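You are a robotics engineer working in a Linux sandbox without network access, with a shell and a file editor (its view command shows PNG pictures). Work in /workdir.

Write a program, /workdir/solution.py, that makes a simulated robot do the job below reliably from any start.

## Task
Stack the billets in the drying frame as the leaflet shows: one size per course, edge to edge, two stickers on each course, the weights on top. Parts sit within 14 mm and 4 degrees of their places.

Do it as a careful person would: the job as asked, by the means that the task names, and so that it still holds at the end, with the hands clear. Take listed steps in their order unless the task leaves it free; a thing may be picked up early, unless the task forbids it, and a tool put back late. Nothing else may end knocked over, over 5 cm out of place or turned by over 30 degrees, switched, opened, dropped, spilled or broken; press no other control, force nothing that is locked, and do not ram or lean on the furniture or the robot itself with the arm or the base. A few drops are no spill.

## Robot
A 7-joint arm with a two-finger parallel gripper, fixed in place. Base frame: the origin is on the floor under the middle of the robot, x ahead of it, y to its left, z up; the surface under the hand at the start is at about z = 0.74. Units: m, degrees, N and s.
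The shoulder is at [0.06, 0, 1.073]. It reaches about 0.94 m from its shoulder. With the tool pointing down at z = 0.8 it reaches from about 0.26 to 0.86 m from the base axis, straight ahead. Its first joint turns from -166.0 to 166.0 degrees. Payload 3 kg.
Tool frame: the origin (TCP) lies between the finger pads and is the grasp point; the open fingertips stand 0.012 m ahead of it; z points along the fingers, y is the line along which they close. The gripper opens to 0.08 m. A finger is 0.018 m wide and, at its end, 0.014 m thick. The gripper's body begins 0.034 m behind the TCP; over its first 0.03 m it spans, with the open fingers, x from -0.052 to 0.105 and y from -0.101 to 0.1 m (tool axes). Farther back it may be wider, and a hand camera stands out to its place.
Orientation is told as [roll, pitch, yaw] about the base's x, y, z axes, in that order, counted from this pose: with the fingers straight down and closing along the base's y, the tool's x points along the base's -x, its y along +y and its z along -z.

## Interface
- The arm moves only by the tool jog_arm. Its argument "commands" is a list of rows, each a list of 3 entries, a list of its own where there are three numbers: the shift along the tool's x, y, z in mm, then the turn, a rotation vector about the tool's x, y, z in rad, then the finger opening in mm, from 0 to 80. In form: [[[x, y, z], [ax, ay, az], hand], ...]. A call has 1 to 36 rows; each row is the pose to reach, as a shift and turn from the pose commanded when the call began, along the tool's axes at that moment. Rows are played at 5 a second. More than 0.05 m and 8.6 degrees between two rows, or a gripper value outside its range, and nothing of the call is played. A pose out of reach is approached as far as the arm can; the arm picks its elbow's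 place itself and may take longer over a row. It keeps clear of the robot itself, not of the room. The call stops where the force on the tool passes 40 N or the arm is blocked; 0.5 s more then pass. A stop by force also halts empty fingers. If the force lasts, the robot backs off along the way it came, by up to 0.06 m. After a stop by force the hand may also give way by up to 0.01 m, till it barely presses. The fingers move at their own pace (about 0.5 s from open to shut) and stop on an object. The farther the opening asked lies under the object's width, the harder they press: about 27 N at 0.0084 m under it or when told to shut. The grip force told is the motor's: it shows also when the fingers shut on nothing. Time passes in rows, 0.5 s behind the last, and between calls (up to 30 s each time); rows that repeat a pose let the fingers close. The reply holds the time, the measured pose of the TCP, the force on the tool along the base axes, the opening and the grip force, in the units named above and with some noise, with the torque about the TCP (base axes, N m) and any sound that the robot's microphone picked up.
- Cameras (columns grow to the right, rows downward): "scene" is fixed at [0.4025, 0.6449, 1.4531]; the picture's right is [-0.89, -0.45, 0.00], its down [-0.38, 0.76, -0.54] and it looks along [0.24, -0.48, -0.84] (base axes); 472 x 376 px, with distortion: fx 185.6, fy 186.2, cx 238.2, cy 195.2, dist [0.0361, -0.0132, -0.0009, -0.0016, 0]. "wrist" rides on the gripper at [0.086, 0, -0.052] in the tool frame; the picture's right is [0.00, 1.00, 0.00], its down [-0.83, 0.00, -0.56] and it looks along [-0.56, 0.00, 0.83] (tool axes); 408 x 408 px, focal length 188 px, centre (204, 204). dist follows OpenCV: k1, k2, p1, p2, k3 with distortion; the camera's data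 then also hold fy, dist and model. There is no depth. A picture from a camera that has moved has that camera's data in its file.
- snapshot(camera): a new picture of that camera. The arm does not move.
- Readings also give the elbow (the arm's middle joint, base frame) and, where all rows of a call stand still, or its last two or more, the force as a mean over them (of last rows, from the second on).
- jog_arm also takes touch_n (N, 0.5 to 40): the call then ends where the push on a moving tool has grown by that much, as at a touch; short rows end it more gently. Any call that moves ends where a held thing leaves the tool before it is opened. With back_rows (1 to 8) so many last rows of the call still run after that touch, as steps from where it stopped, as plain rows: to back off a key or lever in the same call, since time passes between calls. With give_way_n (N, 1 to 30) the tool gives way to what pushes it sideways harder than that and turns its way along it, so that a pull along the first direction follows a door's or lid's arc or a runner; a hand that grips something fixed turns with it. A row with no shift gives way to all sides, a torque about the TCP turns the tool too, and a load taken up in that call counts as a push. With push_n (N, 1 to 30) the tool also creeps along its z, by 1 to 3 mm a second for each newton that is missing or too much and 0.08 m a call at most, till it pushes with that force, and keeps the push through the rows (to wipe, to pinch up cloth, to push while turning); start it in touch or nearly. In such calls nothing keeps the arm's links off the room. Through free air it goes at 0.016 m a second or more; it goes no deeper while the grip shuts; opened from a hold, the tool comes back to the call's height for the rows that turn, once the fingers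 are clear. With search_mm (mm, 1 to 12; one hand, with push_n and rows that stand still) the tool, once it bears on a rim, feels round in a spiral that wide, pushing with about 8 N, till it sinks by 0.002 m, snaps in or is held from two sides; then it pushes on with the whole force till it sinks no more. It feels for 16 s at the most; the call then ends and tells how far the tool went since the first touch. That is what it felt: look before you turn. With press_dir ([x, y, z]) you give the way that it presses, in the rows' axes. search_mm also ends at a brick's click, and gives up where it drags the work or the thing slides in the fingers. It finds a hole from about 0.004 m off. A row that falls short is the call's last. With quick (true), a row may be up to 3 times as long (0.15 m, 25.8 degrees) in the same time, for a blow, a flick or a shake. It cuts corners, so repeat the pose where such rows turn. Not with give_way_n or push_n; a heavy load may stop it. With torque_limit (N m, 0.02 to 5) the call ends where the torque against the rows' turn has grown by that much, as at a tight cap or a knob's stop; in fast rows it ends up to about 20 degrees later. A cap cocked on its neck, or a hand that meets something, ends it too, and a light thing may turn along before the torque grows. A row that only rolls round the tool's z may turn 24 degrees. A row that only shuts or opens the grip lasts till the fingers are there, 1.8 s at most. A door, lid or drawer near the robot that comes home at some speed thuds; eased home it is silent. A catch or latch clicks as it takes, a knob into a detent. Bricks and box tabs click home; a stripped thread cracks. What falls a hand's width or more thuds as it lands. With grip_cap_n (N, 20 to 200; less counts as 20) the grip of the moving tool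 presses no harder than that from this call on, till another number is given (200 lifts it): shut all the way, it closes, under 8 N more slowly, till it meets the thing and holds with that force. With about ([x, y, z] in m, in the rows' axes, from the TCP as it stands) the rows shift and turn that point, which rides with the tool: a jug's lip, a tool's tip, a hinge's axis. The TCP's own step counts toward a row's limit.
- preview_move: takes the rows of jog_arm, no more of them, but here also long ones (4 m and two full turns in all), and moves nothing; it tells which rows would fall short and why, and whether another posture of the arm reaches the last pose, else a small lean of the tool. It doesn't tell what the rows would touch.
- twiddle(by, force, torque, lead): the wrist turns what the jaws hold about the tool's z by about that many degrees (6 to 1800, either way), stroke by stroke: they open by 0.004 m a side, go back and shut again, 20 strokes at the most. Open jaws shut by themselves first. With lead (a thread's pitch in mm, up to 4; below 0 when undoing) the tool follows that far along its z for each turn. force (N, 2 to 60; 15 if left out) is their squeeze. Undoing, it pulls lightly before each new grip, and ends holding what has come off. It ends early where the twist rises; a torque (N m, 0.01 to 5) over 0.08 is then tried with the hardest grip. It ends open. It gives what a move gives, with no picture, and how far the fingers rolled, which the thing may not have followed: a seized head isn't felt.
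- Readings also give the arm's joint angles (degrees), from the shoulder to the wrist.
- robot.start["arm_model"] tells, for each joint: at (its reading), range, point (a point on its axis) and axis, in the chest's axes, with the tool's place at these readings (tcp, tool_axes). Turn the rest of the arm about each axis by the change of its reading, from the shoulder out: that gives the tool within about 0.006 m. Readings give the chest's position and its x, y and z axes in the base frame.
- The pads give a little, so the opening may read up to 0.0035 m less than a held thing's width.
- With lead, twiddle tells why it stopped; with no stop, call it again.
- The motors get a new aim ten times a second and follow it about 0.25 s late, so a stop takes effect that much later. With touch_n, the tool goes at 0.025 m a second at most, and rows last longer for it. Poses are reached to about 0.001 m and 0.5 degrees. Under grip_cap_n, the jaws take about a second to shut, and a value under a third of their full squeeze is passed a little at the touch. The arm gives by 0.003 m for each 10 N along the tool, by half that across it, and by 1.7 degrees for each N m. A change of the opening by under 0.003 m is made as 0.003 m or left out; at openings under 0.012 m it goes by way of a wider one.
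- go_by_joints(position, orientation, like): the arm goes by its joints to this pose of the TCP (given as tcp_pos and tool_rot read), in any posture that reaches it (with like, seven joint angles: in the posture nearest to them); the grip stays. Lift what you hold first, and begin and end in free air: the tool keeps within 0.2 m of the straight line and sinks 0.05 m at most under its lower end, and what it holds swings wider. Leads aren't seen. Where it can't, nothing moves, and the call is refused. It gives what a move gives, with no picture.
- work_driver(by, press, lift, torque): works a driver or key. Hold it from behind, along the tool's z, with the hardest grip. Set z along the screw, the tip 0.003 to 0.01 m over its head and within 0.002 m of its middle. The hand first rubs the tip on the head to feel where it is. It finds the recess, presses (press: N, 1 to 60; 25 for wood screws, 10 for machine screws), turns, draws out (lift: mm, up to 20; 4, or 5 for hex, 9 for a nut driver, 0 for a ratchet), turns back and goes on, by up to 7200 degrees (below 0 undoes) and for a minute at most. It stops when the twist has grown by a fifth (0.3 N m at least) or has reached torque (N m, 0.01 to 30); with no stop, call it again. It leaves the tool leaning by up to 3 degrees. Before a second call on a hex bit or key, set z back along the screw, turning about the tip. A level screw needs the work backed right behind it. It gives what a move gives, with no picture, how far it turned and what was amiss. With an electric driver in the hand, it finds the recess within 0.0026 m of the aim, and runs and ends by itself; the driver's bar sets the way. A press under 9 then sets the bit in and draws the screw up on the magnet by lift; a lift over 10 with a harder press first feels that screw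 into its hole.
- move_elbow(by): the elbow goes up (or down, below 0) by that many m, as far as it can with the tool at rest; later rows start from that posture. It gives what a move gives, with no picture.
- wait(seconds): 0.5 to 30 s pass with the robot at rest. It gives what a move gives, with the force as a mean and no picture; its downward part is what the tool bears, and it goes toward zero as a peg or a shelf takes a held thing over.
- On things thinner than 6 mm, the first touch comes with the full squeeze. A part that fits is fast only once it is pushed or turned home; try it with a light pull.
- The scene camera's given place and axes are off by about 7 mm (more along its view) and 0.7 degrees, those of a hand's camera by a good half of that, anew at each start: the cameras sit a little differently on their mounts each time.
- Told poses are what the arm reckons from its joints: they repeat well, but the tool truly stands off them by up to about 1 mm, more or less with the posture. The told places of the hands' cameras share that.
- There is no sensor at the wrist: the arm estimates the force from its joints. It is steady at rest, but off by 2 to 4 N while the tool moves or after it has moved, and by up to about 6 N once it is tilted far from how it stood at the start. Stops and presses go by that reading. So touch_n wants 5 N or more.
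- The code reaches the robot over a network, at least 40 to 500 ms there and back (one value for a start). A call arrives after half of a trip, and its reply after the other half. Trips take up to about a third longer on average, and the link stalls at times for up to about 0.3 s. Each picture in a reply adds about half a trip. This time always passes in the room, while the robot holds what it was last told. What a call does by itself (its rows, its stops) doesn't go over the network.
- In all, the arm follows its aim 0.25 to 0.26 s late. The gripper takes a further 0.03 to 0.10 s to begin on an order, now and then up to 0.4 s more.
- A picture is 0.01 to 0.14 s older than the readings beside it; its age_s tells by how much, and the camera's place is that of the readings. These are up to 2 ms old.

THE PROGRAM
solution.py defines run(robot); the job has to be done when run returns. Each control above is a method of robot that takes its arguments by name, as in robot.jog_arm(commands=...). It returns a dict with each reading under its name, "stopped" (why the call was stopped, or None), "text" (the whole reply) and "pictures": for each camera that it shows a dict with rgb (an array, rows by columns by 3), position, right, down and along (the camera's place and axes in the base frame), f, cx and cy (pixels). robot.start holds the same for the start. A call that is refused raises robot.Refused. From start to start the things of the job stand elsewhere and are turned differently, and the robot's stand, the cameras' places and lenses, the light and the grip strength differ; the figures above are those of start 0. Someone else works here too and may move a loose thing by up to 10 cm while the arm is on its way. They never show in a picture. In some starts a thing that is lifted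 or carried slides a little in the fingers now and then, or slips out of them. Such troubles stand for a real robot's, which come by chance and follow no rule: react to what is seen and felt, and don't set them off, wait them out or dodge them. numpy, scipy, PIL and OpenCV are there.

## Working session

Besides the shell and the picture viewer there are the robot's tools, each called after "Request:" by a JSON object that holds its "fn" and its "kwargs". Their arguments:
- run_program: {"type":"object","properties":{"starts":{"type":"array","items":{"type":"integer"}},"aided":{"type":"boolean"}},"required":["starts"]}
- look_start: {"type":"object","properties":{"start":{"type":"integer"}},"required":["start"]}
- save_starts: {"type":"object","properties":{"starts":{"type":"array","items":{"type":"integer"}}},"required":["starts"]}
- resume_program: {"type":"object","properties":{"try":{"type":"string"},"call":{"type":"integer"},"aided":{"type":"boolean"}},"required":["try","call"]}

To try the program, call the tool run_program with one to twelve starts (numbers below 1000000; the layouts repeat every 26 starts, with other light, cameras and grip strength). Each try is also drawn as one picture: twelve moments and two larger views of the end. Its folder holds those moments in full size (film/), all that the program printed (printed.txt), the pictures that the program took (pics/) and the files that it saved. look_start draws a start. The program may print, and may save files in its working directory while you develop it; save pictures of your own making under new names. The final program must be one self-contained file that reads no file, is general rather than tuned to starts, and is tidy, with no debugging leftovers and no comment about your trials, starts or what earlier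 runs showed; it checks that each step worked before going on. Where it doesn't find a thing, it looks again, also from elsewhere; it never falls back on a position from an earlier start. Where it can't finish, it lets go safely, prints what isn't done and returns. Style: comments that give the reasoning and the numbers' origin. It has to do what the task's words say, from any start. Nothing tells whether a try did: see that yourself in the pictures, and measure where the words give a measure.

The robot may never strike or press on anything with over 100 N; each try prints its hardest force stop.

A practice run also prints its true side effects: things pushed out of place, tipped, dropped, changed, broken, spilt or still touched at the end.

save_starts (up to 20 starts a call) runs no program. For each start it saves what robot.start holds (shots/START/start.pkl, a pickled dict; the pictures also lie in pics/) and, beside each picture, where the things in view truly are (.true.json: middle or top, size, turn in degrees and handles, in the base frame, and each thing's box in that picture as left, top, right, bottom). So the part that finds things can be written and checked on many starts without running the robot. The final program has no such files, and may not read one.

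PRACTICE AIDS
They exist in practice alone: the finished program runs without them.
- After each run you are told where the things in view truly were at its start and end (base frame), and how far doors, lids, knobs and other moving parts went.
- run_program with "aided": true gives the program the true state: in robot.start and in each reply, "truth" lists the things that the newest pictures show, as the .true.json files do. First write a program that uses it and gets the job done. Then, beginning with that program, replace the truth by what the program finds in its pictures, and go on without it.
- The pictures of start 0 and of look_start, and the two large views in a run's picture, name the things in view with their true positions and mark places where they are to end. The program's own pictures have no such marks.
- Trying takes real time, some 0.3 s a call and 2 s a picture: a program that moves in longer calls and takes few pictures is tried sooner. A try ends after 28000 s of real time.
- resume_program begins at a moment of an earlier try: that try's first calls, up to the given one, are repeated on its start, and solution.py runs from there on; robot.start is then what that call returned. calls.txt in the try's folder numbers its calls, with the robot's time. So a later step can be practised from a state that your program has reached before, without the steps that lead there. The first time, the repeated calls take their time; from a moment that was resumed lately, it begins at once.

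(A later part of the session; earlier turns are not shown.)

Request:
{"fn": "run_program", "kwargs": {"starts": [203,204,205,206,207,208,209,210,211,212,213,214]}}

```text
start 203: the program ran to its end; ended at 1602 s after 849 calls; force stops 1, the hardest at 40 N; side effects: none; picture: runs/051_start203/film.png
truly, at the start (base frame, m): drying frame middle [0.422, 0.356, 0.83], turned -44.0 degrees; short square billet middle [0.179, 0.508, 0.755], turned -45.0 degrees; short square billet middle [0.094, 0.627, 0.755], turned -46.0 degrees; short square billet middle [0.546, 0.123, 0.755], turned -44.0 degrees; short square billet middle [0.649, 0.005, 0.755], turned -39.0 degrees; short square billet middle [0.85, -0.078, 0.755], turned 140.0 degrees; short sticker middle [0.271, 0.713, 0.748], turned 45.0 degrees; short sticker middle [0.745, 0.195, 0.748], turned 52.0 degrees; short narrow billet middle [0.129, 0.561, 0.752], turned -51.0 degrees; short narrow billet middle [-0.065, 0.735, 0.752], turned -57.0 degrees; short narrow billet middle [0.548, 0.239, 0.752], turned -47.0 degrees; short narrow billet middle [0.803, 0.004, 0.752], turned -36.0 degrees; short sticker middle [0.346, 0.716, 0.748], turned 51.0 degrees; short sticker middle [0.708, 0.336, 0.748], turned -129.0 degrees; short wide billet middle [0.215, 0.431, 0.749], turned 134.0 degrees; short wide billet middle [0.038, 0.673, 0.749], turned -47.0 degrees
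truly, at the end (base frame, m): drying frame middle [0.422, 0.356, 0.83], turned -44.0 degrees; short square billet middle [0.396, 0.381, 0.785], turned 136.0 degrees; short square billet middle [0.447, 0.332, 0.785], turned -44.0 degrees; short square billet middle [0.371, 0.405, 0.785], turned -44.0 degrees; short square billet middle [0.421, 0.357, 0.785], turned -44.0 degrees; short square billet middle [0.474, 0.31, 0.785], turned 136.0 degrees; short sticker middle [0.491, 0.428, 0.848], turned 45.0 degrees; short sticker middle [0.492, 0.428, 0.808], turned 46.0 degrees; short narrow billet middle [0.374, 0.403, 0.828], turned 136.0 degrees; short narrow billet middle [0.439, 0.343, 0.828], turned -44.0 degrees; short narrow billet middle [0.47, 0.312, 0.828], turned -44.0 degrees; short narrow billet middle [0.407, 0.374, 0.828], turned -44.0 degrees; short sticker middle [0.351, 0.284, 0.848], turned 46.0 degrees; short sticker middle [0.353, 0.283, 0.808], turned 46.0 degrees; short wide billet middle [0.467, 0.32, 0.865], turned -44.0 degrees; short wide billet middle [0.422, 0.357, 0.865], turned 136.0 degrees
Looking again: the fingers did not close on the weight
Looking again: a weight is not where it was
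The stack is complete.

start 204: the program ran to its end; ended at 2123 s after 1101 calls; force stops 3, the hardest at 40 N; side effects: none; picture: runs/051_start204/film.png
truly, at the start (base frame, m): drying frame middle [0.39, 0.326, 0.83], turned -41.0 degrees; short square billet middle [0.18, 0.498, 0.755], turned -48.0 degrees; short square billet middle [0.055, 0.6, 0.755], turned -47.0 degrees; short square billet middle [0.541, 0.109, 0.755], turned -45.0 degrees; short square billet middle [0.68, 0.03, 0.755], turned -45.0 degrees; short square billet middle [0.873, -0.024, 0.755], turned 150.0 degrees; short sticker middle [0.336, 0.644, 0.748], turned -129.0 degrees; short sticker middle [0.612, 0.33, 0.748], turned 43.0 degrees; short narrow billet middle [0.135, 0.557, 0.752], turned -49.0 degrees; short narrow billet middle [0.011, 0.788, 0.752], turned -34.0 degrees; short narrow billet middle [0.506, 0.181, 0.752], turned -47.0 degrees; short narrow billet middle [0.776, 0.016, 0.752], turned -46.0 degrees; short sticker middle [0.414, 0.663, 0.748], turned 51.0 degrees; short sticker middle [0.743, 0.286, 0.748], turned 47.0 degrees; short wide billet middle [0.24, 0.45, 0.749], turned -43.0 degrees; short wide billet middle [0.016, 0.658, 0.749], turned -45.0 degrees
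truly, at the end (base frame, m): drying frame middle [0.39, 0.326, 0.83], turned -41.0 degrees; short square billet middle [0.363, 0.349, 0.785], turned -40.0 degrees; short square billet middle [0.391, 0.328, 0.785], turned -40.0 degrees; short square billet middle [0.337, 0.373, 0.785], turned -40.0 degrees; short square billet middle [0.418, 0.306, 0.785], turned -40.0 degrees; short square billet middle [0.446, 0.285, 0.785], turned 140.0 degrees; short narrow billet middle [0.34, 0.37, 0.828], turned 140.0 degrees; short narrow billet middle [0.409, 0.316, 0.828], turned -40.0 degrees; short narrow billet middle [0.441, 0.286, 0.828], turned -40.0 degrees; short narrow billet middle [0.375, 0.344, 0.828], turned -40.0 degrees; short sticker middle [0.456, 0.403, 0.848], turned -131.0 degrees; short wide billet middle [0.435, 0.29, 0.865], turned -40.0 degrees; short wide billet middle [0.391, 0.328, 0.865], turned -40.0 degrees; short wide billet middle [0.348, 0.367, 0.865], turned -40.0 degrees; short sticker middle [0.326, 0.251, 0.882], turned -130.0 degrees; short sticker middle [0.455, 0.403, 0.882], turned -131.0 degrees
Looking again: the fingers did not close on the weight
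Looking again: the part slipped out of the fingers
Looking again: a weight is not where it was
Looking again: a weight is not where it was
Looking again: the part slipped out of the fingers
Looking again: a weight is not where it was
The stack is complete.

start 205: the program ran to its end; ended at 1430 s after 730 calls; force stops 0; side effects: none; picture: runs/051_start205/film.png
truly, at the start (base frame, m): drying frame middle [0.323, -0.288, 0.83], turned -139.0 degrees; short square billet middle [0.489, -0.089, 0.755], turned -135.0 degrees; short square billet middle [0.607, -0.006, 0.755], turned -135.0 degrees; short square billet middle [0.135, -0.471, 0.755], turned -141.0 degrees; short square billet middle [0.023, -0.597, 0.755], turned -135.0 degrees; short square billet middle [-0.045, -0.784, 0.755], turned -130.0 degrees; short sticker middle [0.648, -0.233, 0.748], turned -47.0 degrees; short sticker middle [0.211, -0.744, 0.748], turned 133.0 degrees; short narrow billet middle [0.566, -0.07, 0.752], turned -140.0 degrees; short narrow billet middle [0.802, 0.031, 0.752], turned 40.0 degrees; short narrow billet middle [0.226, -0.444, 0.752], turned -136.0 degrees; short narrow billet middle [-0.041, -0.632, 0.752], turned -133.0 degrees; short sticker middle [0.666, -0.3, 0.748], turned -50.0 degrees; short sticker middle [0.345, -0.771, 0.748], turned -43.0 degrees; short wide billet middle [0.432, -0.133, 0.749], turned -137.0 degrees; short wide billet middle [0.695, 0.017, 0.749], turned -132.0 degrees
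truly, at the end (base frame, m): drying frame middle [0.323, -0.288, 0.83], turned -139.0 degrees; short square billet middle [0.269, -0.334, 0.785], turned -139.0 degrees; short square billet middle [0.322, -0.288, 0.785], turned 41.0 degrees; short square billet middle [0.297, -0.313, 0.785], turned -139.0 degrees; short square billet middle [0.349, -0.266, 0.785], turned -139.0 degrees; short square billet middle [0.376, -0.244, 0.785], turned -139.0 degrees; short sticker middle [0.257, -0.212, 0.848], turned 132.0 degrees; short narrow billet middle [0.274, -0.334, 0.828], turned 41.0 degrees; short narrow billet middle [0.34, -0.276, 0.828], turned 41.0 degrees; short narrow billet middle [0.373, -0.247, 0.828], turned -139.0 degrees; short narrow billet middle [0.307, -0.306, 0.828], turned -139.0 degrees; short sticker middle [0.39, -0.362, 0.882], turned -48.0 degrees; short wide billet middle [0.366, -0.25, 0.865], turned 41.0 degrees; short wide billet middle [0.323, -0.289, 0.865], turned 41.0 degrees; short wide billet middle [0.28, -0.329, 0.865], turned -139.0 degrees; short sticker middle [0.258, -0.212, 0.882], turned -48.0 degrees
Looking again: a narrow billet is not where it was
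Looking again: a weight is not where it was
The stack is complete.

start 206: the program ran to its end; ended at 1598 s after 852 calls; force stops 0; side effects: none; picture: runs/051_start206/film.png
truly, at the start (base frame, m): drying frame middle [0.562, 0.1, 0.83], turned -94.0 degrees; short square billet middle [0.474, 0.381, 0.755], turned -88.0 degrees; short square billet middle [0.459, 0.532, 0.755], turned -90.0 degrees; short square billet middle [0.495, -0.162, 0.755], turned -91.0 degrees; short square billet middle [0.489, -0.305, 0.755], turned -90.0 degrees; short square billet middle [0.493, -0.472, 0.755], turned -73.0 degrees; short sticker middle [0.671, 0.431, 0.748], turned 2.0 degrees; short sticker middle [0.68, -0.151, 0.748], turned -1.0 degrees; short narrow billet middle [0.498, 0.465, 0.752], turned -90.0 degrees; short narrow billet middle [0.527, 0.713, 0.752], turned -80.0 degrees; short narrow billet middle [0.472, -0.087, 0.752], turned -88.0 degrees; short narrow billet middle [0.504, -0.368, 0.752], turned -92.0 degrees; short sticker middle [0.725, 0.399, 0.748], turned -5.0 degrees; short sticker middle [0.732, -0.105, 0.748], turned 5.0 degrees; short wide billet middle [0.47, 0.302, 0.749], turned -92.0 degrees; short wide billet middle [0.542, 0.607, 0.749], turned -95.0 degrees
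truly, at the end (base frame, m): drying frame middle [0.562, 0.1, 0.83], turned -94.0 degrees; short square billet middle [0.57, 0.169, 0.785], turned -94.0 degrees; short sticker middle [0.663, 0.094, 0.848], turned -4.0 degrees; short narrow billet middle [0.567, 0.165, 0.828], turned 86.0 degrees; short sticker middle [0.463, 0.109, 0.848], turned -4.0 degrees; short wide billet middle [0.565, 0.158, 0.865], turned 86.0 degrees; short wide billet middle [0.564, 0.1, 0.865], turned 86.0 degrees; short wide billet middle [0.559, 0.042, 0.865], turned -94.0 degrees; short sticker middle [0.662, 0.094, 0.882], turned -4.0 degrees; short sticker middle [0.463, 0.108, 0.882], turned -4.0 degrees; steel weight middle [0.662, 0.093, 0.897], turned -94.0 degrees; steel weight middle [0.463, 0.107, 0.897], turned -94.0 degrees; leaflet middle [0.979, 0.11, 0.873], turned -90.0 degrees
Looking again: the hand came down on something
Looking again: the part slipped out of the fingers
The stack is complete.

start 207: the program ran to its end; ended at 1437 s after 762 calls; force stops 0; side effects: none; picture: runs/051_start207/film.png
truly, at the start (base frame, m): drying frame middle [0.295, 0.322, 0.83], turned 135.0 degrees; short square billet middle [0.138, 0.529, 0.755], turned -47.0 degrees; short square billet middle [0.037, 0.647, 0.755], turned -48.0 degrees; short square billet middle [0.506, 0.168, 0.755], turned -46.0 degrees; short square billet middle [0.63, 0.055, 0.755], turned -49.0 degrees; short square billet middle [0.836, 0.002, 0.755], turned -42.0 degrees; short sticker middle [0.287, 0.68, 0.748], turned 45.0 degrees; short sticker middle [0.691, 0.266, 0.748], turned 44.0 degrees; short narrow billet middle [0.087, 0.582, 0.752], turned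 -49.0 degrees; short narrow billet middle [-0.042, 0.798, 0.752], turned 132.0 degrees; short narrow billet middle [0.449, 0.217, 0.752], turned -48.0 degrees; short narrow billet middle [0.715, 0.012, 0.752], turned -36.0 degrees; short sticker middle [0.335, 0.699, 0.748], turned 48.0 degrees; short sticker middle [0.726, 0.339, 0.748], turned 51.0 degrees; short wide billet middle [0.22, 0.497, 0.749], turned -44.0 degrees; short wide billet middle [0.064, 0.78, 0.749], turned -43.0 degrees
truly, at the end (base frame, m): drying frame middle [0.295, 0.322, 0.83], turned 135.0 degrees; short square billet middle [0.27, 0.348, 0.785], turned -45.0 degrees; short square billet middle [0.321, 0.299, 0.785], turned -45.0 degrees; short square billet middle [0.245, 0.371, 0.785], turned -45.0 degrees; short square billet middle [0.297, 0.324, 0.785], turned -45.0 degrees; short square billet middle [0.347, 0.275, 0.785], turned -45.0 degrees; short sticker middle [0.224, 0.251, 0.808], turned 45.0 degrees; short narrow billet middle [0.247, 0.367, 0.828], turned 136.0 degrees; short narrow billet middle [0.312, 0.308, 0.828], turned -44.0 degrees; short narrow billet middle [0.343, 0.277, 0.828], turned -44.0 degrees; short narrow billet middle [0.281, 0.339, 0.828], turned -44.0 degrees; short sticker middle [0.223, 0.251, 0.848], turned 45.0 degrees; short sticker middle [0.365, 0.393, 0.848], turned 45.0 degrees; short wide billet middle [0.337, 0.282, 0.865], turned 135.0 degrees; short wide billet middle [0.297, 0.324, 0.865], turned -45.0 degrees; short wide billet middle [0.256, 0.365, 0.865], turned -45.0 degrees
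Looking again: the wide billet lies too close to the frame for this move
Looking again: the weight lies too close to the frame for this move
The stack is complete.

start 208: the program ran to its end; ended at 1560 s after 702 calls; force stops 0; side effects: none; picture: runs/051_start208/film.png
truly, at the start (base frame, m): drying frame middle [0.529, 0.06, 0.83], turned -91.0 degrees; short square billet middle [0.404, 0.327, 0.755], turned -94.0 degrees; short square billet middle [0.424, 0.486, 0.755], turned -88.0 degrees; short square billet middle [0.457, -0.205, 0.755], turned -87.0 degrees; short square billet middle [0.439, -0.355, 0.755], turned -90.0 degrees; short square billet middle [0.412, -0.542, 0.755], turned -81.0 degrees; short sticker middle [0.656, 0.343, 0.748], turned 139.0 degrees; short sticker middle [0.63, -0.21, 0.748], turned 1.0 degrees; short narrow billet middle [0.402, 0.405, 0.752], turned -90.0 degrees; short narrow billet middle [0.462, 0.652, 0.752], turned -86.0 degrees; short narrow billet middle [0.436, -0.139, 0.752], turned -88.0 degrees; short narrow billet middle [0.527, -0.416, 0.752], turned -91.0 degrees; short sticker middle [0.691, 0.486, 0.748], turned 93.0 degrees; short sticker middle [0.8, -0.298, 0.748], turned -177.0 degrees; short wide billet middle [0.31, 0.105, 0.749], turned 7.0 degrees; short wide billet middle [0.479, 0.57, 0.749], turned -89.0 degrees
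truly, at the end (base frame, m): drying frame middle [0.529, 0.06, 0.83], turned -91.0 degrees; short square billet middle [0.528, 0.024, 0.785], turned 89.0 degrees; short square billet middle [0.529, 0.059, 0.785], turned 89.0 degrees; short square billet middle [0.526, -0.011, 0.785], turned -91.0 degrees; short square billet middle [0.53, 0.129, 0.785], turned -91.0 degrees; short square billet middle [0.531, 0.094, 0.785], turned -91.0 degrees; short sticker middle [0.429, 0.062, 0.848], turned 179.0 degrees; short narrow billet middle [0.529, -0.007, 0.828], turned -91.0 degrees; short narrow billet middle [0.531, 0.081, 0.828], turned -91.0 degrees; short narrow billet middle [0.53, 0.125, 0.828], turned -91.0 degrees; short narrow billet middle [0.53, 0.037, 0.828], turned -91.0 degrees; short sticker middle [0.629, 0.058, 0.848], turned -1.0 degrees; short sticker middle [0.429, 0.063, 0.882], turned 179.0 degrees; short wide billet middle [0.531, 0.117, 0.865], turned 89.0 degrees; short wide billet middle [0.532, 0.059, 0.865], turned -91.0 degrees; short wide billet middle [0.529, 0.001, 0.865], turned -91.0 degrees
The stack is complete.

start 209: the program ran to its end; ended at 1468 s after 700 calls; force stops 0; side effects: none; picture: runs/051_start209/film.png
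truly, at the start (base frame, m): drying frame middle [0.488, 0.045, 0.83], turned -88.0 degrees; short square billet middle [0.415, 0.321, 0.755], turned -89.0 degrees; short square billet middle [0.438, 0.468, 0.755], turned -94.0 degrees; short square billet middle [0.443, -0.198, 0.755], turned -90.0 degrees; short square billet middle [0.44, -0.358, 0.755], turned -88.0 degrees; short square billet middle [0.54, -0.551, 0.755], turned -101.0 degrees; short sticker middle [0.693, 0.521, 0.748], turned -41.0 degrees; short sticker middle [0.62, -0.2, 0.748], turned -4.0 degrees; short narrow billet middle [0.428, 0.396, 0.752], turned -92.0 degrees; short narrow billet middle [0.513, 0.65, 0.752], turned 94.0 degrees; short narrow billet middle [0.443, -0.139, 0.752], turned -89.0 degrees; short narrow billet middle [0.414, -0.421, 0.752], turned -89.0 degrees; short sticker middle [0.66, 0.302, 0.748], turned -177.0 degrees; short sticker middle [0.707, -0.122, 0.748], turned 5.0 degrees; short wide billet middle [0.414, 0.238, 0.749], turned -87.0 degrees; short wide billet middle [0.426, 0.554, 0.749], turned -90.0 degrees
truly, at the end (base frame, m): drying frame middle [0.488, 0.045, 0.83], turned -88.0 degrees; short square billet middle [0.489, 0.012, 0.785], turned 92.0 degrees; short square billet middle [0.485, 0.117, 0.785], turned -88.0 degrees; short square billet middle [0.49, 0.047, 0.785], turned -88.0 degrees; short sticker middle [0.388, 0.044, 0.882], turned -178.0 degrees; short narrow billet middle [0.485, 0.113, 0.828], turned 92.0 degrees; short narrow billet middle [0.49, 0.025, 0.828], turned -88.0 degrees; short narrow billet middle [0.49, -0.019, 0.828], turned -88.0 degrees; short narrow billet middle [0.49, 0.069, 0.828], turned -88.0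 degrees; short sticker middle [0.588, 0.049, 0.848], turned -179.0 degrees; short sticker middle [0.588, 0.05, 0.808], turned -179.0 degrees; short wide billet middle [0.493, -0.012, 0.865], turned -89.0 degrees; short wide billet middle [0.49, 0.046, 0.865], turned -89.0 degrees; short wide billet middle [0.489, 0.104, 0.865], turned -89.0 degrees; short sticker middle [0.588, 0.049, 0.882], turned -178.0 degrees; short sticker middle [0.388, 0.043, 0.848], turned 2.0 degrees
The stack is complete.

start 210: the program ran to its end; ended at 1406 s after 735 calls; force stops 1, the hardest at 40 N; side effects: none; picture: runs/051_start210/film.png
truly, at the start (base frame, m): drying frame middle [0.447, 0.249, 0.83], turned -53.0 degrees; short square billet middle [0.235, 0.43, 0.755], turned -47.0 degrees; short square billet middle [0.152, 0.561, 0.755], turned -45.0 degrees; short square billet middle [0.625, 0.047, 0.755], turned -46.0 degrees; short square billet middle [0.735, -0.035, 0.755], turned -45.0 degrees; short square billet middle [0.896, -0.138, 0.755], turned -42.0 degrees; short sticker middle [0.377, 0.549, 0.748], turned 47.0 degrees; short sticker middle [0.763, 0.19, 0.748], turned 54.0 degrees; short narrow billet middle [0.185, 0.485, 0.752], turned -48.0 degrees; short narrow billet middle [0.048, 0.738, 0.752], turned -50.0 degrees; short narrow billet middle [0.571, 0.104, 0.752], turned -48.0 degrees; short narrow billet middle [0.759, -0.124, 0.752], turned -43.0 degrees; short sticker middle [0.506, 0.639, 0.748], turned 49.0 degrees; short sticker middle [0.839, 0.208, 0.748], turned 38.0 degrees; short wide billet middle [0.294, 0.383, 0.749], turned -46.0 degrees; short wide billet middle [0.107, 0.64, 0.749], turned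 -46.0 degrees
truly, at the end (base frame, m): drying frame middle [0.447, 0.249, 0.83], turned -53.0 degrees; short square billet middle [0.45, 0.25, 0.785], turned -53.0 degrees; short square billet middle [0.428, 0.277, 0.785], turned -53.0 degrees; short square billet middle [0.406, 0.305, 0.785], turned -53.0 degrees; short sticker middle [0.366, 0.189, 0.808], turned 37.0 degrees; short sticker middle [0.527, 0.309, 0.808], turned -143.0 degrees; short narrow billet middle [0.489, 0.197, 0.828], turned -53.0 degrees; short narrow billet middle [0.436, 0.267, 0.828], turned -53.0 degrees; short narrow billet middle [0.409, 0.302, 0.828], turned -53.0 degrees; short narrow billet middle [0.462, 0.232, 0.828], turned -53.0 degrees; short sticker middle [0.368, 0.189, 0.848], turned 37.0 degrees; short sticker middle [0.526, 0.31, 0.848], turned 37.0 degrees; short wide billet middle [0.414, 0.296, 0.865], turned -53.0 degrees; short wide billet middle [0.449, 0.25, 0.865], turned -53.0 degrees; short wide billet middle [0.484, 0.203, 0.865], turned -53.0 degrees; short sticker middle [0.366, 0.189, 0.882], turned -142.0 degrees
The stack is complete.

start 211: the program ran to its end; ended at 1511 s after 719 calls; force stops 0; side effects: none; picture: runs/051_start211/film.png
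truly, at the start (base frame, m): drying frame middle [0.479, 0.009, 0.83], turned 175.0 degrees; short square billet middle [0.4, 0.288, 0.755], turned -88.0 degrees; short square billet middle [0.427, 0.436, 0.755], turned -91.0 degrees; short square billet middle [0.46, -0.238, 0.755], turned -96.0 degrees; short square billet middle [0.424, -0.401, 0.755], turned -87.0 degrees; short square billet middle [0.452, -0.573, 0.755], turned 99.0 degrees; short sticker middle [0.632, 0.315, 0.748], turned -6.0 degrees; short sticker middle [0.64, -0.259, 0.748], turned 3.0 degrees; short narrow billet middle [0.414, 0.362, 0.752], turned -87.0 degrees; short narrow billet middle [0.461, 0.612, 0.752], turned 79.0 degrees; short narrow billet middle [0.443, -0.162, 0.752], turned -92.0 degrees; short narrow billet middle [0.447, -0.477, 0.752], turned -85.0 degrees; short sticker middle [0.688, 0.331, 0.748], turned -1.0 degrees; short sticker middle [0.84, -0.306, 0.748], turned -93.0 degrees; short wide billet middle [0.431, 0.191, 0.749], turned -95.0 degrees; short wide billet middle [0.44, 0.513, 0.749], turned -90.0 degrees
truly, at the end (base frame, m): drying frame middle [0.479, 0.009, 0.83], turned 175.0 degrees; short square billet middle [0.442, 0.016, 0.785], turned -5.0 degrees; short square billet middle [0.512, 0.007, 0.785], turned 175.0 degrees; short square billet middle [0.407, 0.014, 0.785], turned -5.0 degrees; short square billet middle [0.477, 0.011, 0.785], turned -5.0 degrees; short square billet middle [0.547, 0.006, 0.785], turned 175.0 degrees; short sticker middle [0.472, -0.091, 0.808], turned -95.0 degrees; short narrow billet middle [0.456, 0.013, 0.828], turned -5.0 degrees; short narrow billet middle [0.543, 0.008, 0.828], turned -5.0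 degrees; short narrow billet middle [0.412, 0.016, 0.828], turned -5.0 degrees; short narrow billet middle [0.5, 0.011, 0.828], turned -5.0 degrees; short sticker middle [0.488, 0.11, 0.848], turned -95.0 degrees; short sticker middle [0.472, -0.09, 0.882], turned -94.0 degrees; short wide billet middle [0.42, 0.016, 0.865], turned -5.0 degrees; short wide billet middle [0.536, 0.008, 0.865], turned -5.0 degrees; short wide billet middle [0.478, 0.011, 0.865], turned -5.0 degrees
Looking again: the weight lies too close to the frame for this move
The stack is complete.

start 212: the program ran to its end; ended at 1324 s after 671 calls; force stops 0; side effects: none; picture: runs/051_start212/film.png
truly, at the start (base frame, m): drying frame middle [0.316, 0.39, 0.83], turned 45.0 degrees; short square billet middle [0.085, 0.575, 0.755], turned -44.0 degrees; short square billet middle [-0.009, 0.673, 0.755], turned -46.0 degrees; short square billet middle [0.489, 0.208, 0.755], turned -45.0 degrees; short square billet middle [0.612, 0.076, 0.755], turned -48.0 degrees; short square billet middle [0.712, -0.03, 0.755], turned 136.0 degrees; short sticker middle [0.27, 0.661, 0.748], turned 46.0 degrees; short sticker middle [0.595, 0.366, 0.748], turned 46.0 degrees; short narrow billet middle [0.035, 0.618, 0.752], turned -42.0 degrees; short narrow billet middle [-0.091, 0.8, 0.752], turned 137.0 degrees; short narrow billet middle [0.43, 0.236, 0.752], turned -43.0 degrees; short narrow billet middle [0.72, 0.089, 0.752], turned -47.0 degrees; short sticker middle [0.186, 0.834, 0.748], turned -135.0 degrees; short sticker middle [0.689, 0.36, 0.748], turned 45.0 degrees; short wide billet middle [0.144, 0.509, 0.749], turned -37.0 degrees; short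 wide billet middle [-0.055, 0.727, 0.749], turned -44.0 degrees
truly, at the end (base frame, m): drying frame middle [0.316, 0.39, 0.83], turned 45.0 degrees; short square billet middle [0.365, 0.439, 0.785], turned 45.0 degrees; short narrow billet middle [0.362, 0.436, 0.828], turned 45.0 degrees; short sticker middle [0.245, 0.462, 0.882], turned 135.0 degrees; short sticker middle [0.246, 0.461, 0.848], turned 135.0 degrees; short wide billet middle [0.274, 0.35, 0.865], turned 45.0 degrees; short wide billet middle [0.357, 0.43, 0.865], turned -135.0 degrees; short wide billet middle [0.315, 0.39, 0.865], turned 45.0 degrees; short sticker middle [0.386, 0.319, 0.882], turned 135.0 degrees; short sticker middle [0.388, 0.32, 0.848], turned -45.0 degrees; steel weight middle [0.245, 0.46, 0.897], turned 45.0 degrees; steel weight middle [0.387, 0.319, 0.897], turned -135.0 degrees
The stack is complete.

start 213: the program ran to its end; ended at 1531 s after 820 calls; force stops 0; side effects: none; picture: runs/051_start213/film.png
truly, at the start (base frame, m): drying frame middle [0.422, -0.238, 0.83], turned -133.0 degrees; short square billet middle [0.578, -0.037, 0.755], turned -135.0 degrees; short square billet middle [0.656, 0.093, 0.755], turned -136.0 degrees; short square billet middle [0.216, -0.404, 0.755], turned -126.0 degrees; short square billet middle [0.107, -0.528, 0.755], turned -138.0 degrees; short square billet middle [-0.02, -0.708, 0.755], turned -138.0 degrees; short sticker middle [0.728, -0.172, 0.748], turned -48.0 degrees; short sticker middle [0.314, -0.58, 0.748], turned -40.0 degrees; short narrow billet middle [0.615, 0.016, 0.752], turned -138.0 degrees; short narrow billet middle [0.776, 0.219, 0.752], turned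 42.0 degrees; short narrow billet middle [0.268, -0.338, 0.752], turned -138.0 degrees; short narrow billet middle [0.034, -0.609, 0.752], turned -120.0 degrees; short sticker middle [0.924, -0.15, 0.748], turned 64.0 degrees; short sticker middle [0.383, -0.591, 0.748], turned -49.0 degrees; short wide billet middle [0.527, -0.097, 0.749], turned -135.0 degrees; short wide billet middle [0.744, 0.121, 0.749], turned -141.0 degrees
truly, at the end (base frame, m): drying frame middle [0.422, -0.238, 0.83], turned -133.0 degrees; short square billet middle [0.377, -0.289, 0.785], turned -133.0 degrees; short sticker middle [0.496, -0.305, 0.848], turned -43.0 degrees; short narrow billet middle [0.38, -0.286, 0.828], turned -133.0 degrees; short sticker middle [0.351, -0.168, 0.882], turned -43.0 degrees; short wide billet middle [0.385, -0.281, 0.865], turned -133.0 degrees; short wide billet middle [0.425, -0.239, 0.865], turned 47.0 degrees; short wide billet middle [0.463, -0.195, 0.865], turned -133.0 degrees; short sticker middle [0.496, -0.305, 0.882], turned 137.0 degrees; steel weight middle [0.495, -0.305, 0.897], turned 47.0 degrees; steel weight middle [0.348, -0.17, 0.897], turned -133.0 degrees
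Looking again: the narrow billet lies too close to the frame for this move
Looking again: the part slipped out of the fingers
The stack is complete.

start 214: the program ran to its end; ended at 1739 s after 756 calls; force stops 0; side effects: none; picture: runs/051_start214/film.png
truly, at the start (base frame, m): drying frame middle [0.505, 0.286, 0.83], turned -48.0 degrees; short square billet middle [0.284, 0.455, 0.755], turned -46.0 degrees; short square billet middle [0.13, 0.525, 0.755], turned -43.0 degrees; short square billet middle [0.641, 0.069, 0.755], turned -45.0 degrees; short square billet middle [0.75, -0.033, 0.755], turned -49.0 degrees; short square billet middle [0.917, -0.117, 0.755], turned -50.0 degrees; short sticker middle [0.446, 0.599, 0.748], turned 25.0 degrees; short sticker middle [0.626, 0.125, 0.748], turned -46.0 degrees; short narrow billet middle [0.18, 0.464, 0.752], turned -48.0 degrees; short narrow billet middle [0.036, 0.665, 0.752], turned -54.0 degrees; short narrow billet middle [0.405, 0.141, 0.752], turned 44.0 degrees; short narrow billet middle [0.753, -0.143, 0.752], turned 129.0 degrees; short sticker middle [0.283, 0.78, 0.748], turned -121.0 degrees; short sticker middle [0.819, 0.149, 0.748], turned 42.0 degrees; short wide billet middle [0.307, 0.363, 0.749], turned -44.0 degrees; short wide billet middle [0.076, 0.574, 0.749], turned -47.0 degrees
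truly, at the end (base frame, m): drying frame middle [0.505, 0.286, 0.83], turned -48.0 degrees; short square billet middle [0.462, 0.339, 0.785], turned -48.0 degrees; short sticker middle [0.43, 0.219, 0.882], turned 42.0 degrees; short narrow billet middle [0.464, 0.337, 0.828], turned 131.0 degrees; short sticker middle [0.578, 0.354, 0.882], turned 42.0 degrees; short sticker middle [0.429, 0.219, 0.848], turned -138.0 degrees; short wide billet middle [0.469, 0.33, 0.865], turned -48.0 degrees; short wide billet middle [0.544, 0.241, 0.865], turned 132.0 degrees; short wide billet middle [0.509, 0.288, 0.865], turned -48.0 degrees; steel weight middle [0.431, 0.219, 0.897], turned -48.0 degrees; steel weight middle [0.579, 0.352, 0.897], turned -48.0 degrees; leaflet middle [0.791, 0.593, 0.873], turned -45.0 degrees
The stack is complete.
```

```bash
cd /workdir && ls runs/051_start203/film runs/051_start203; python -c "
import cv2;print(cv2.imread('runs/051_start203/film.png').shape)"; ls dev | tr '\n' ' '
```

```text
runs/051_start203:
calls.txt
film
film.png
pics
printed.txt
solution.py

runs/051_start203/film:
00_0s.png
01_48s.png
02_123s.png
03_191s.png
04_271s.png
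05_375s.png
06_579s.png
07_794s.png
08_979s.png
09_1144s.png
10_1409s.png
11_1602s.png
(1000, 1280, 3)
base.py build.py cal0.pkl cal12.pkl cal13.pkl cal16.pkl cal17.pkl cal19.pkl cal2.pkl cal23.pkl cal4.pkl cal5.pkl cal6.pkl cal7.pkl cols.py devtools.py ed.py fitframe.py fixleaf.py hand.py leaf.py lg.py lib.py log.py mkresume.py mkworlds.py regress.py sim.py stats.py t1.py t10.py t11.py t12.py t13.py t14.py t2.py t20.py t21.py t22.py t23.py t24.py t25.py t26.py t27.py t28.py t29.py t3.py t30.py t31.py t32.py t33.py t34.py t35.py t36.py t37.py t38.py t39.py t4.py t40.py t41.py t42.py t43.py t44.py t45.py t46.py t47.py t48.py t49.py t5.py t50.py t51.py t6.py t7.py t8.py t9.py vis.py worlds.pkl x_drag.py x_drag2.py x_drop.py x_drop2.py x_drop3.py x_esc.py x_exp.py x_exp2.py x_survey.py x_thread.py 
```

```bash
cd /workdir && ls runs | tail -20 && ls runs/051_start203 runs/051_start203/film && cmp solution.py /tmp/final_v2.py && wc -l solution.py
```

```text
048_start24
049_start24
050_start1
050_start14
050_start17
050_start22
050_start5
050_start8
051_start203
051_start204
051_start205
051_start206
051_start207
051_start208
051_start209
051_start210
051_start211
051_start212
051_start213
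051_start214
runs/051_start203:
calls.txt
film
film.png
pics
printed.txt
solution.py

runs/051_start203/film:
00_0s.png
01_48s.png
02_123s.png
03_191s.png
04_271s.png
05_375s.png
06_579s.png
07_794s.png
08_979s.png
09_1144s.png
10_1409s.png
11_1602s.png
1899 solution.py
```

```bash
cd /workdir && python -c "
from PIL import Image
import glob
ims=[]
for s in range(203,215):
    im=Image.open(f'runs/051_start{s}/film.png'); print(s, im.size)
    ims.append(im)
im=ims[0]; im.save('v/a.png')
"
```

```text
203 (1280, 1000)
204 (1280, 1000)
205 (1280, 1000)
206 (1280, 1000)
207 (1280, 1000)
208 (1280, 1000)
209 (1280, 1000)
210 (1280, 1000)
211 (1280, 1000)
212 (1280, 1000)
213 (1280, 1000)
214 (1280, 1000)
```

View /workdir/v/a.png

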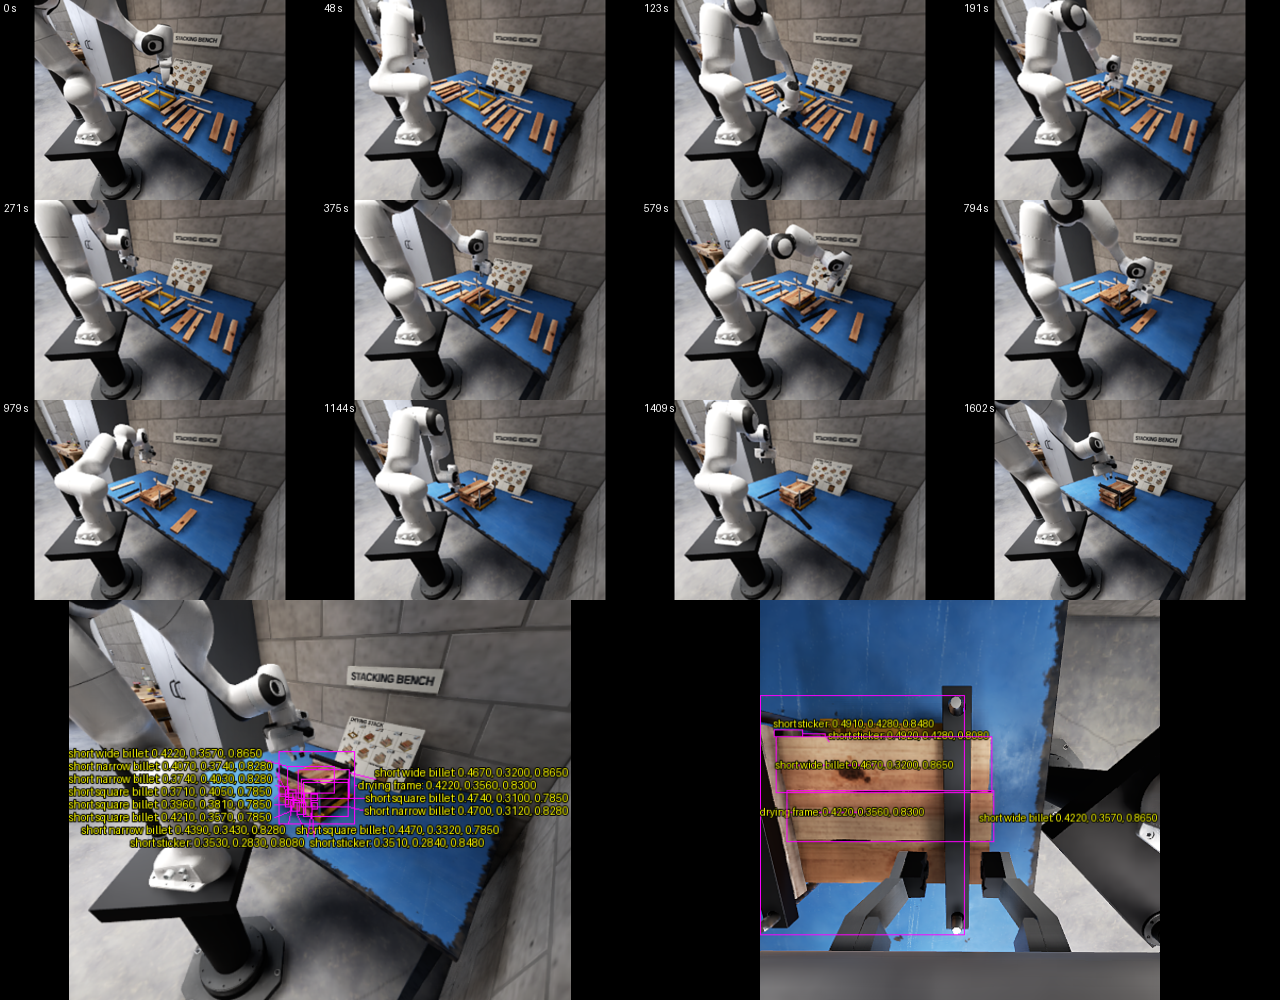

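```bash
cd /workdir && python -c "
from PIL import Image, ImageDraw
import glob
W=Image.new('RGB',(1600,1200))
for i,s in enumerate(range(203,215)):
    im=Image.open(f'runs/051_start{s}/film.png').crop((760,600,1160,1000))
    ImageDraw.Draw(im).text((5,5),str(s),fill=(255,255,255))
    W.paste(im,((i%4)*400,(i//4)*400))
W.save('v/a.png')
W=Image.new('RGB',(1600,1200))
for i,s in enumerate(range(203,215)):
    f=sorted(glob.glob(f'runs/051_start{s}/film/11_*'))[0]
    im=Image.open(f); print(im.size)
    W.paste(im.resize((400,int(400*im.size[1]/im.size[0]))),((i%4)*400,(i//4)*400))
W.save('v/b.png')
"
```

```text
(640, 400)
(640, 400)
(640, 400)
(640, 400)
(640, 400)
(640, 400)
(640, 400)
(640, 400)
(640, 400)
(640, 400)
(640, 400)
(640, 400)
```

View /workdir/v/a.png

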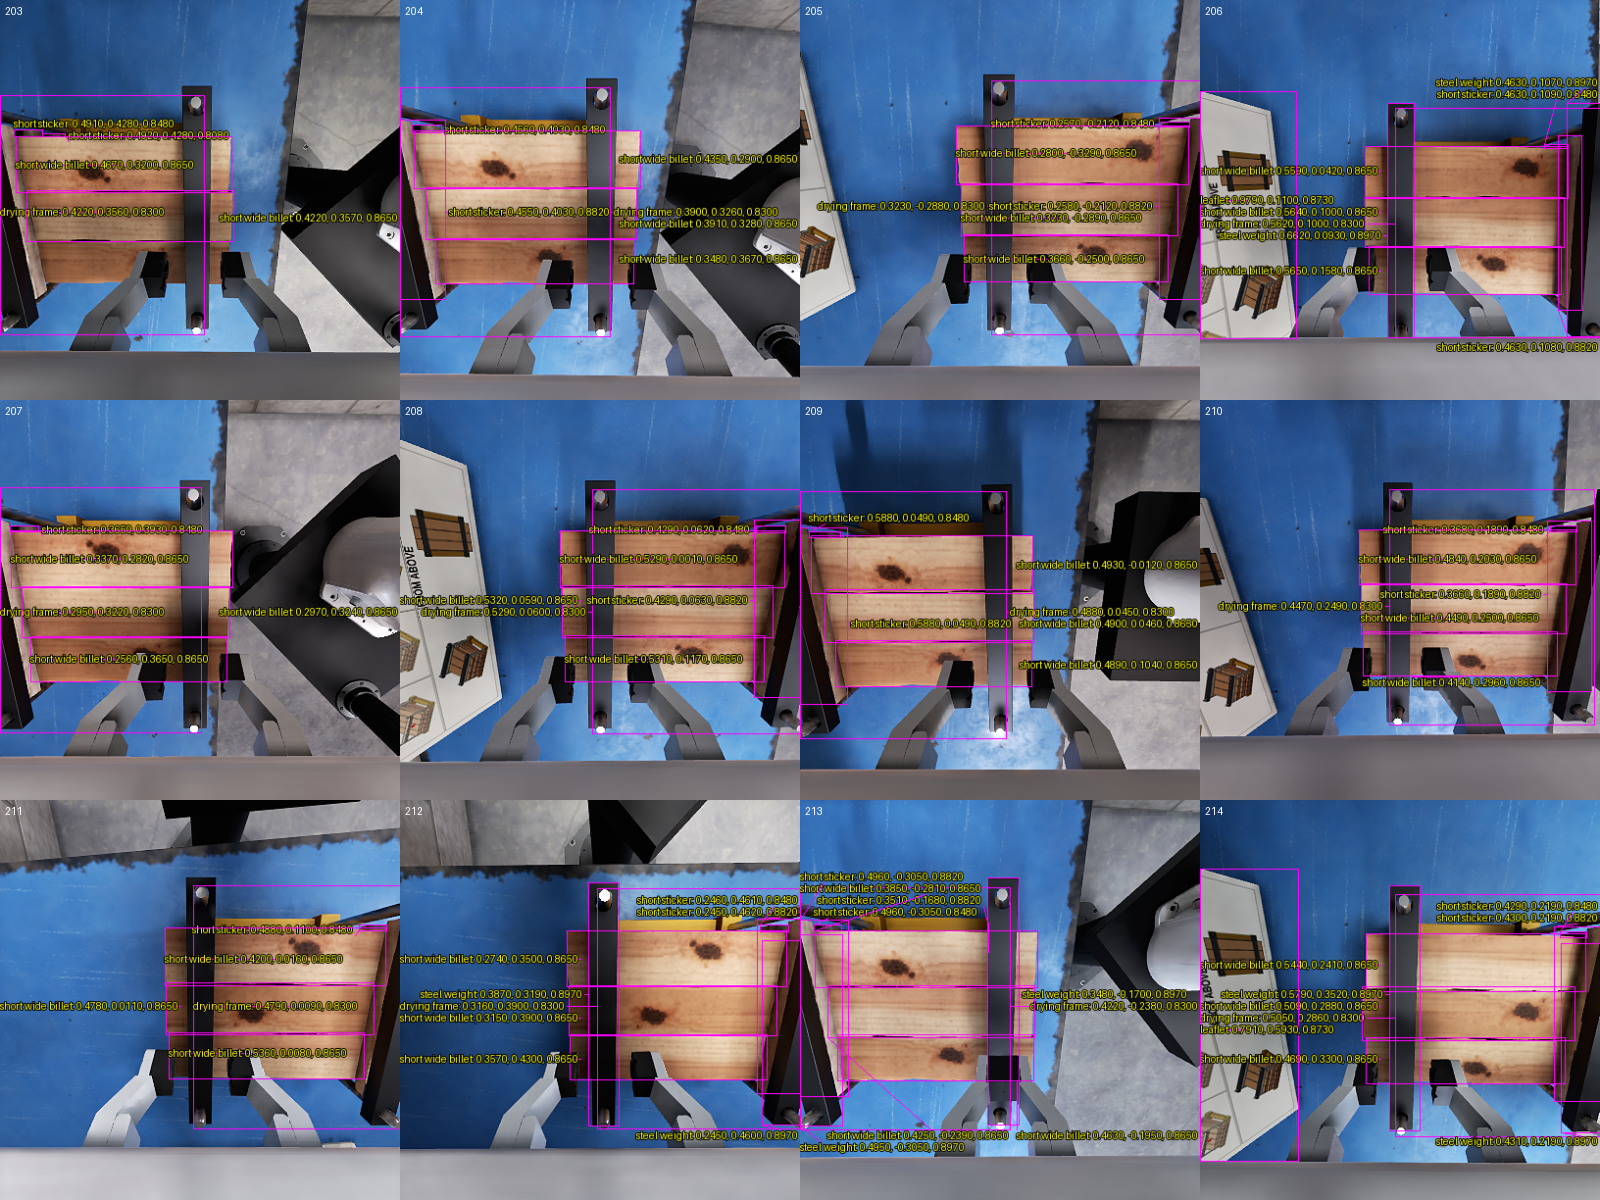

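View /workdir/v/b.png

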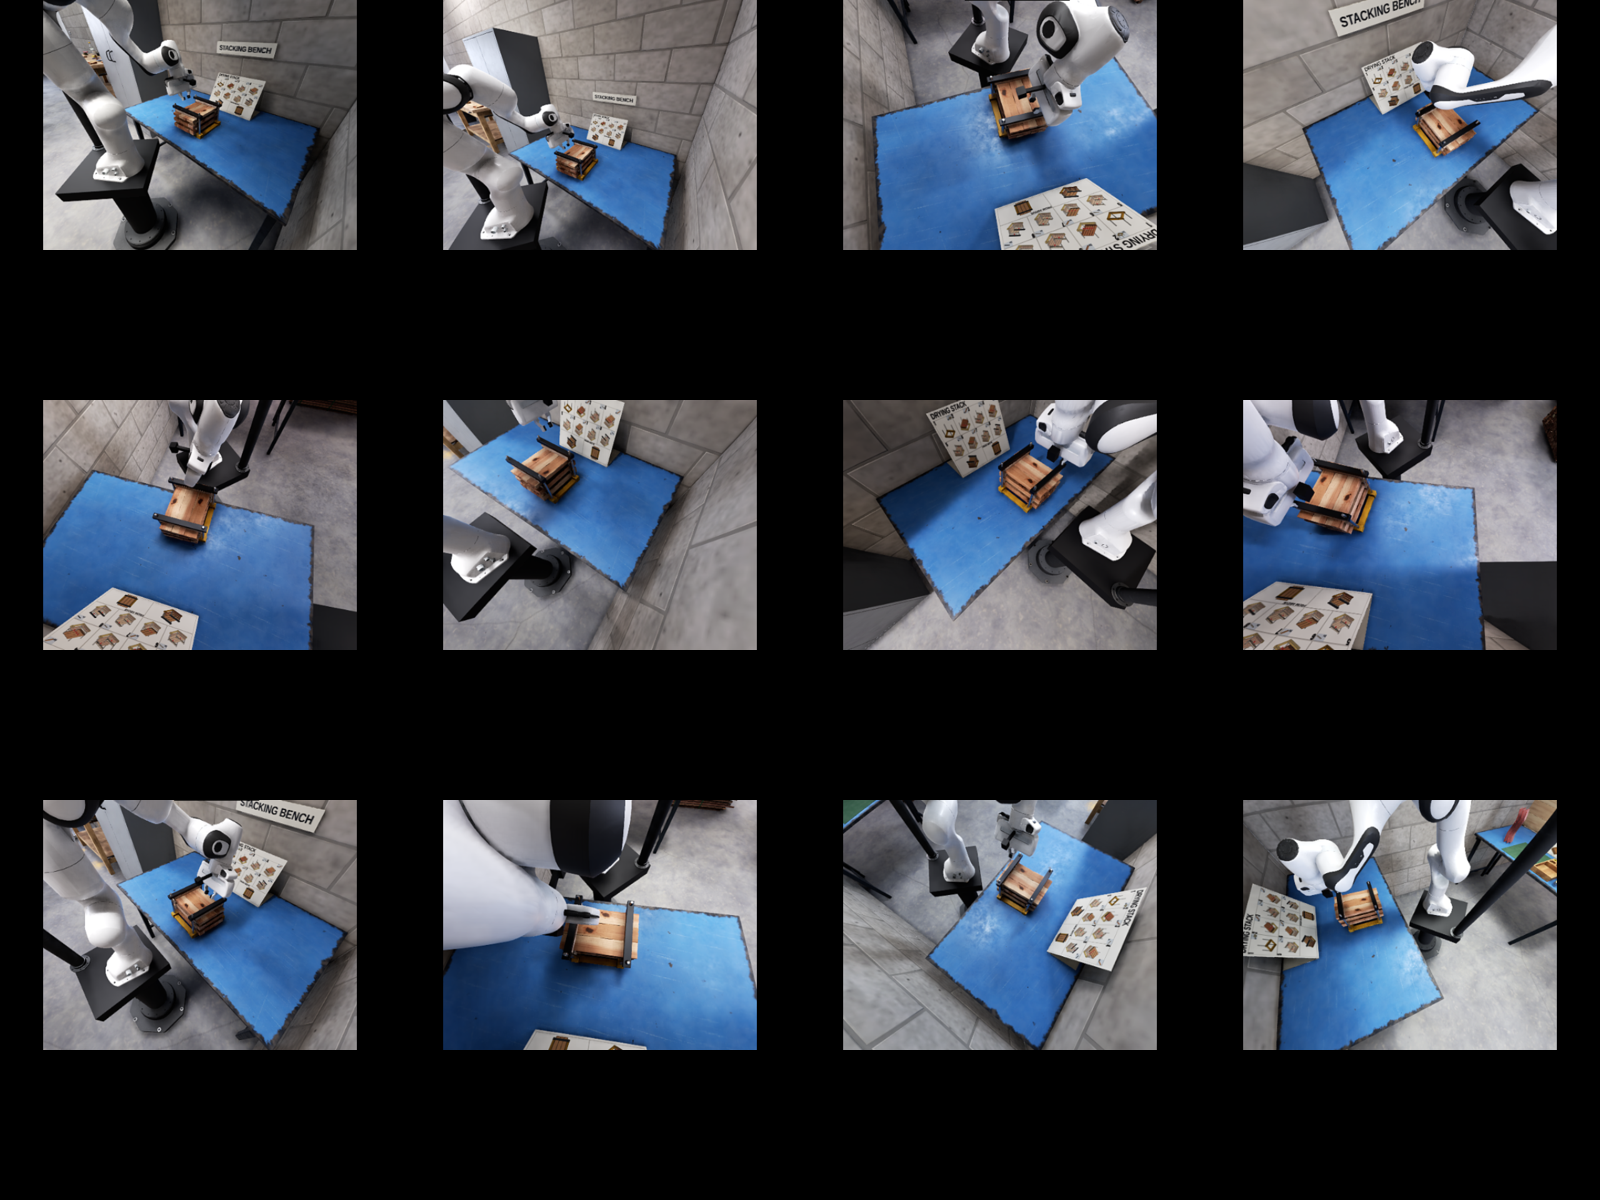

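```bash
cd /workdir && head -5 runs/051_start204/calls.txt | cut -c1-300; for s in 203 204 210; do echo == $s; grep -n -i -E "force|block|40" runs/051_start$s/calls.txt | grep -v -i touch | cut -c1-220 | head -10; cat runs/051_start$s/printed.txt | cut -c1-200; done
```

```text
1 1.4 s jog_arm
2 4.2 s jog_arm
3 4.4 s snapshot
4 6.9 s jog_arm
5 7.1 s snapshot
== 203
40:40 61.5 s snapshot
122:122 240.7 s jog_arm
140:140 277.1 s jog_arm
170:170 340.0 s snapshot
199:199 401.8 s jog_arm
200:200 401.8 s snapshot
201:201 403.1 s jog_arm
202:202 404.7 s jog_arm
203:203 407.3 s jog_arm
204:204 408.5 s jog_arm
Looking again: the fingers did not close on the weight
Looking again: a weight is not where it was
The stack is complete.
== 204
40:40 69.4 s jog_arm
140:140 289.1 s jog_arm
190:190 403.1 s jog_arm
191:191 404.6 s jog_arm
192:192 406.4 s jog_arm
193:193 409.4 s jog_arm
207:207 440.3 s jog_arm
240:240 513.7 s jog_arm
250:250 540.1 s jog_arm
340:340 743.9 s jog_arm
Looking again: the fingers did not close on the weight
Looking again: the part slipped out of the fingers
Looking again: a weight is not where it was
Looking again: a weight is not where it was
Looking again: the part slipped out of the fingers
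Looking again: a weight is not where it was
The stack is complete.
== 210
24:24 40.9 s jog_arm
40:40 64.7 s snapshot
73:73 140.1 s jog_arm
140:140 267.1 s jog_arm
172:172 340.7 s jog_arm
202:202 400.0 s jog_arm
203:203 401.4 s jog_arm
204:204 403.6 s jog_arm
205:205 405.2 s jog_arm
206:206 407.2 s jog_arm
The stack is complete.
```

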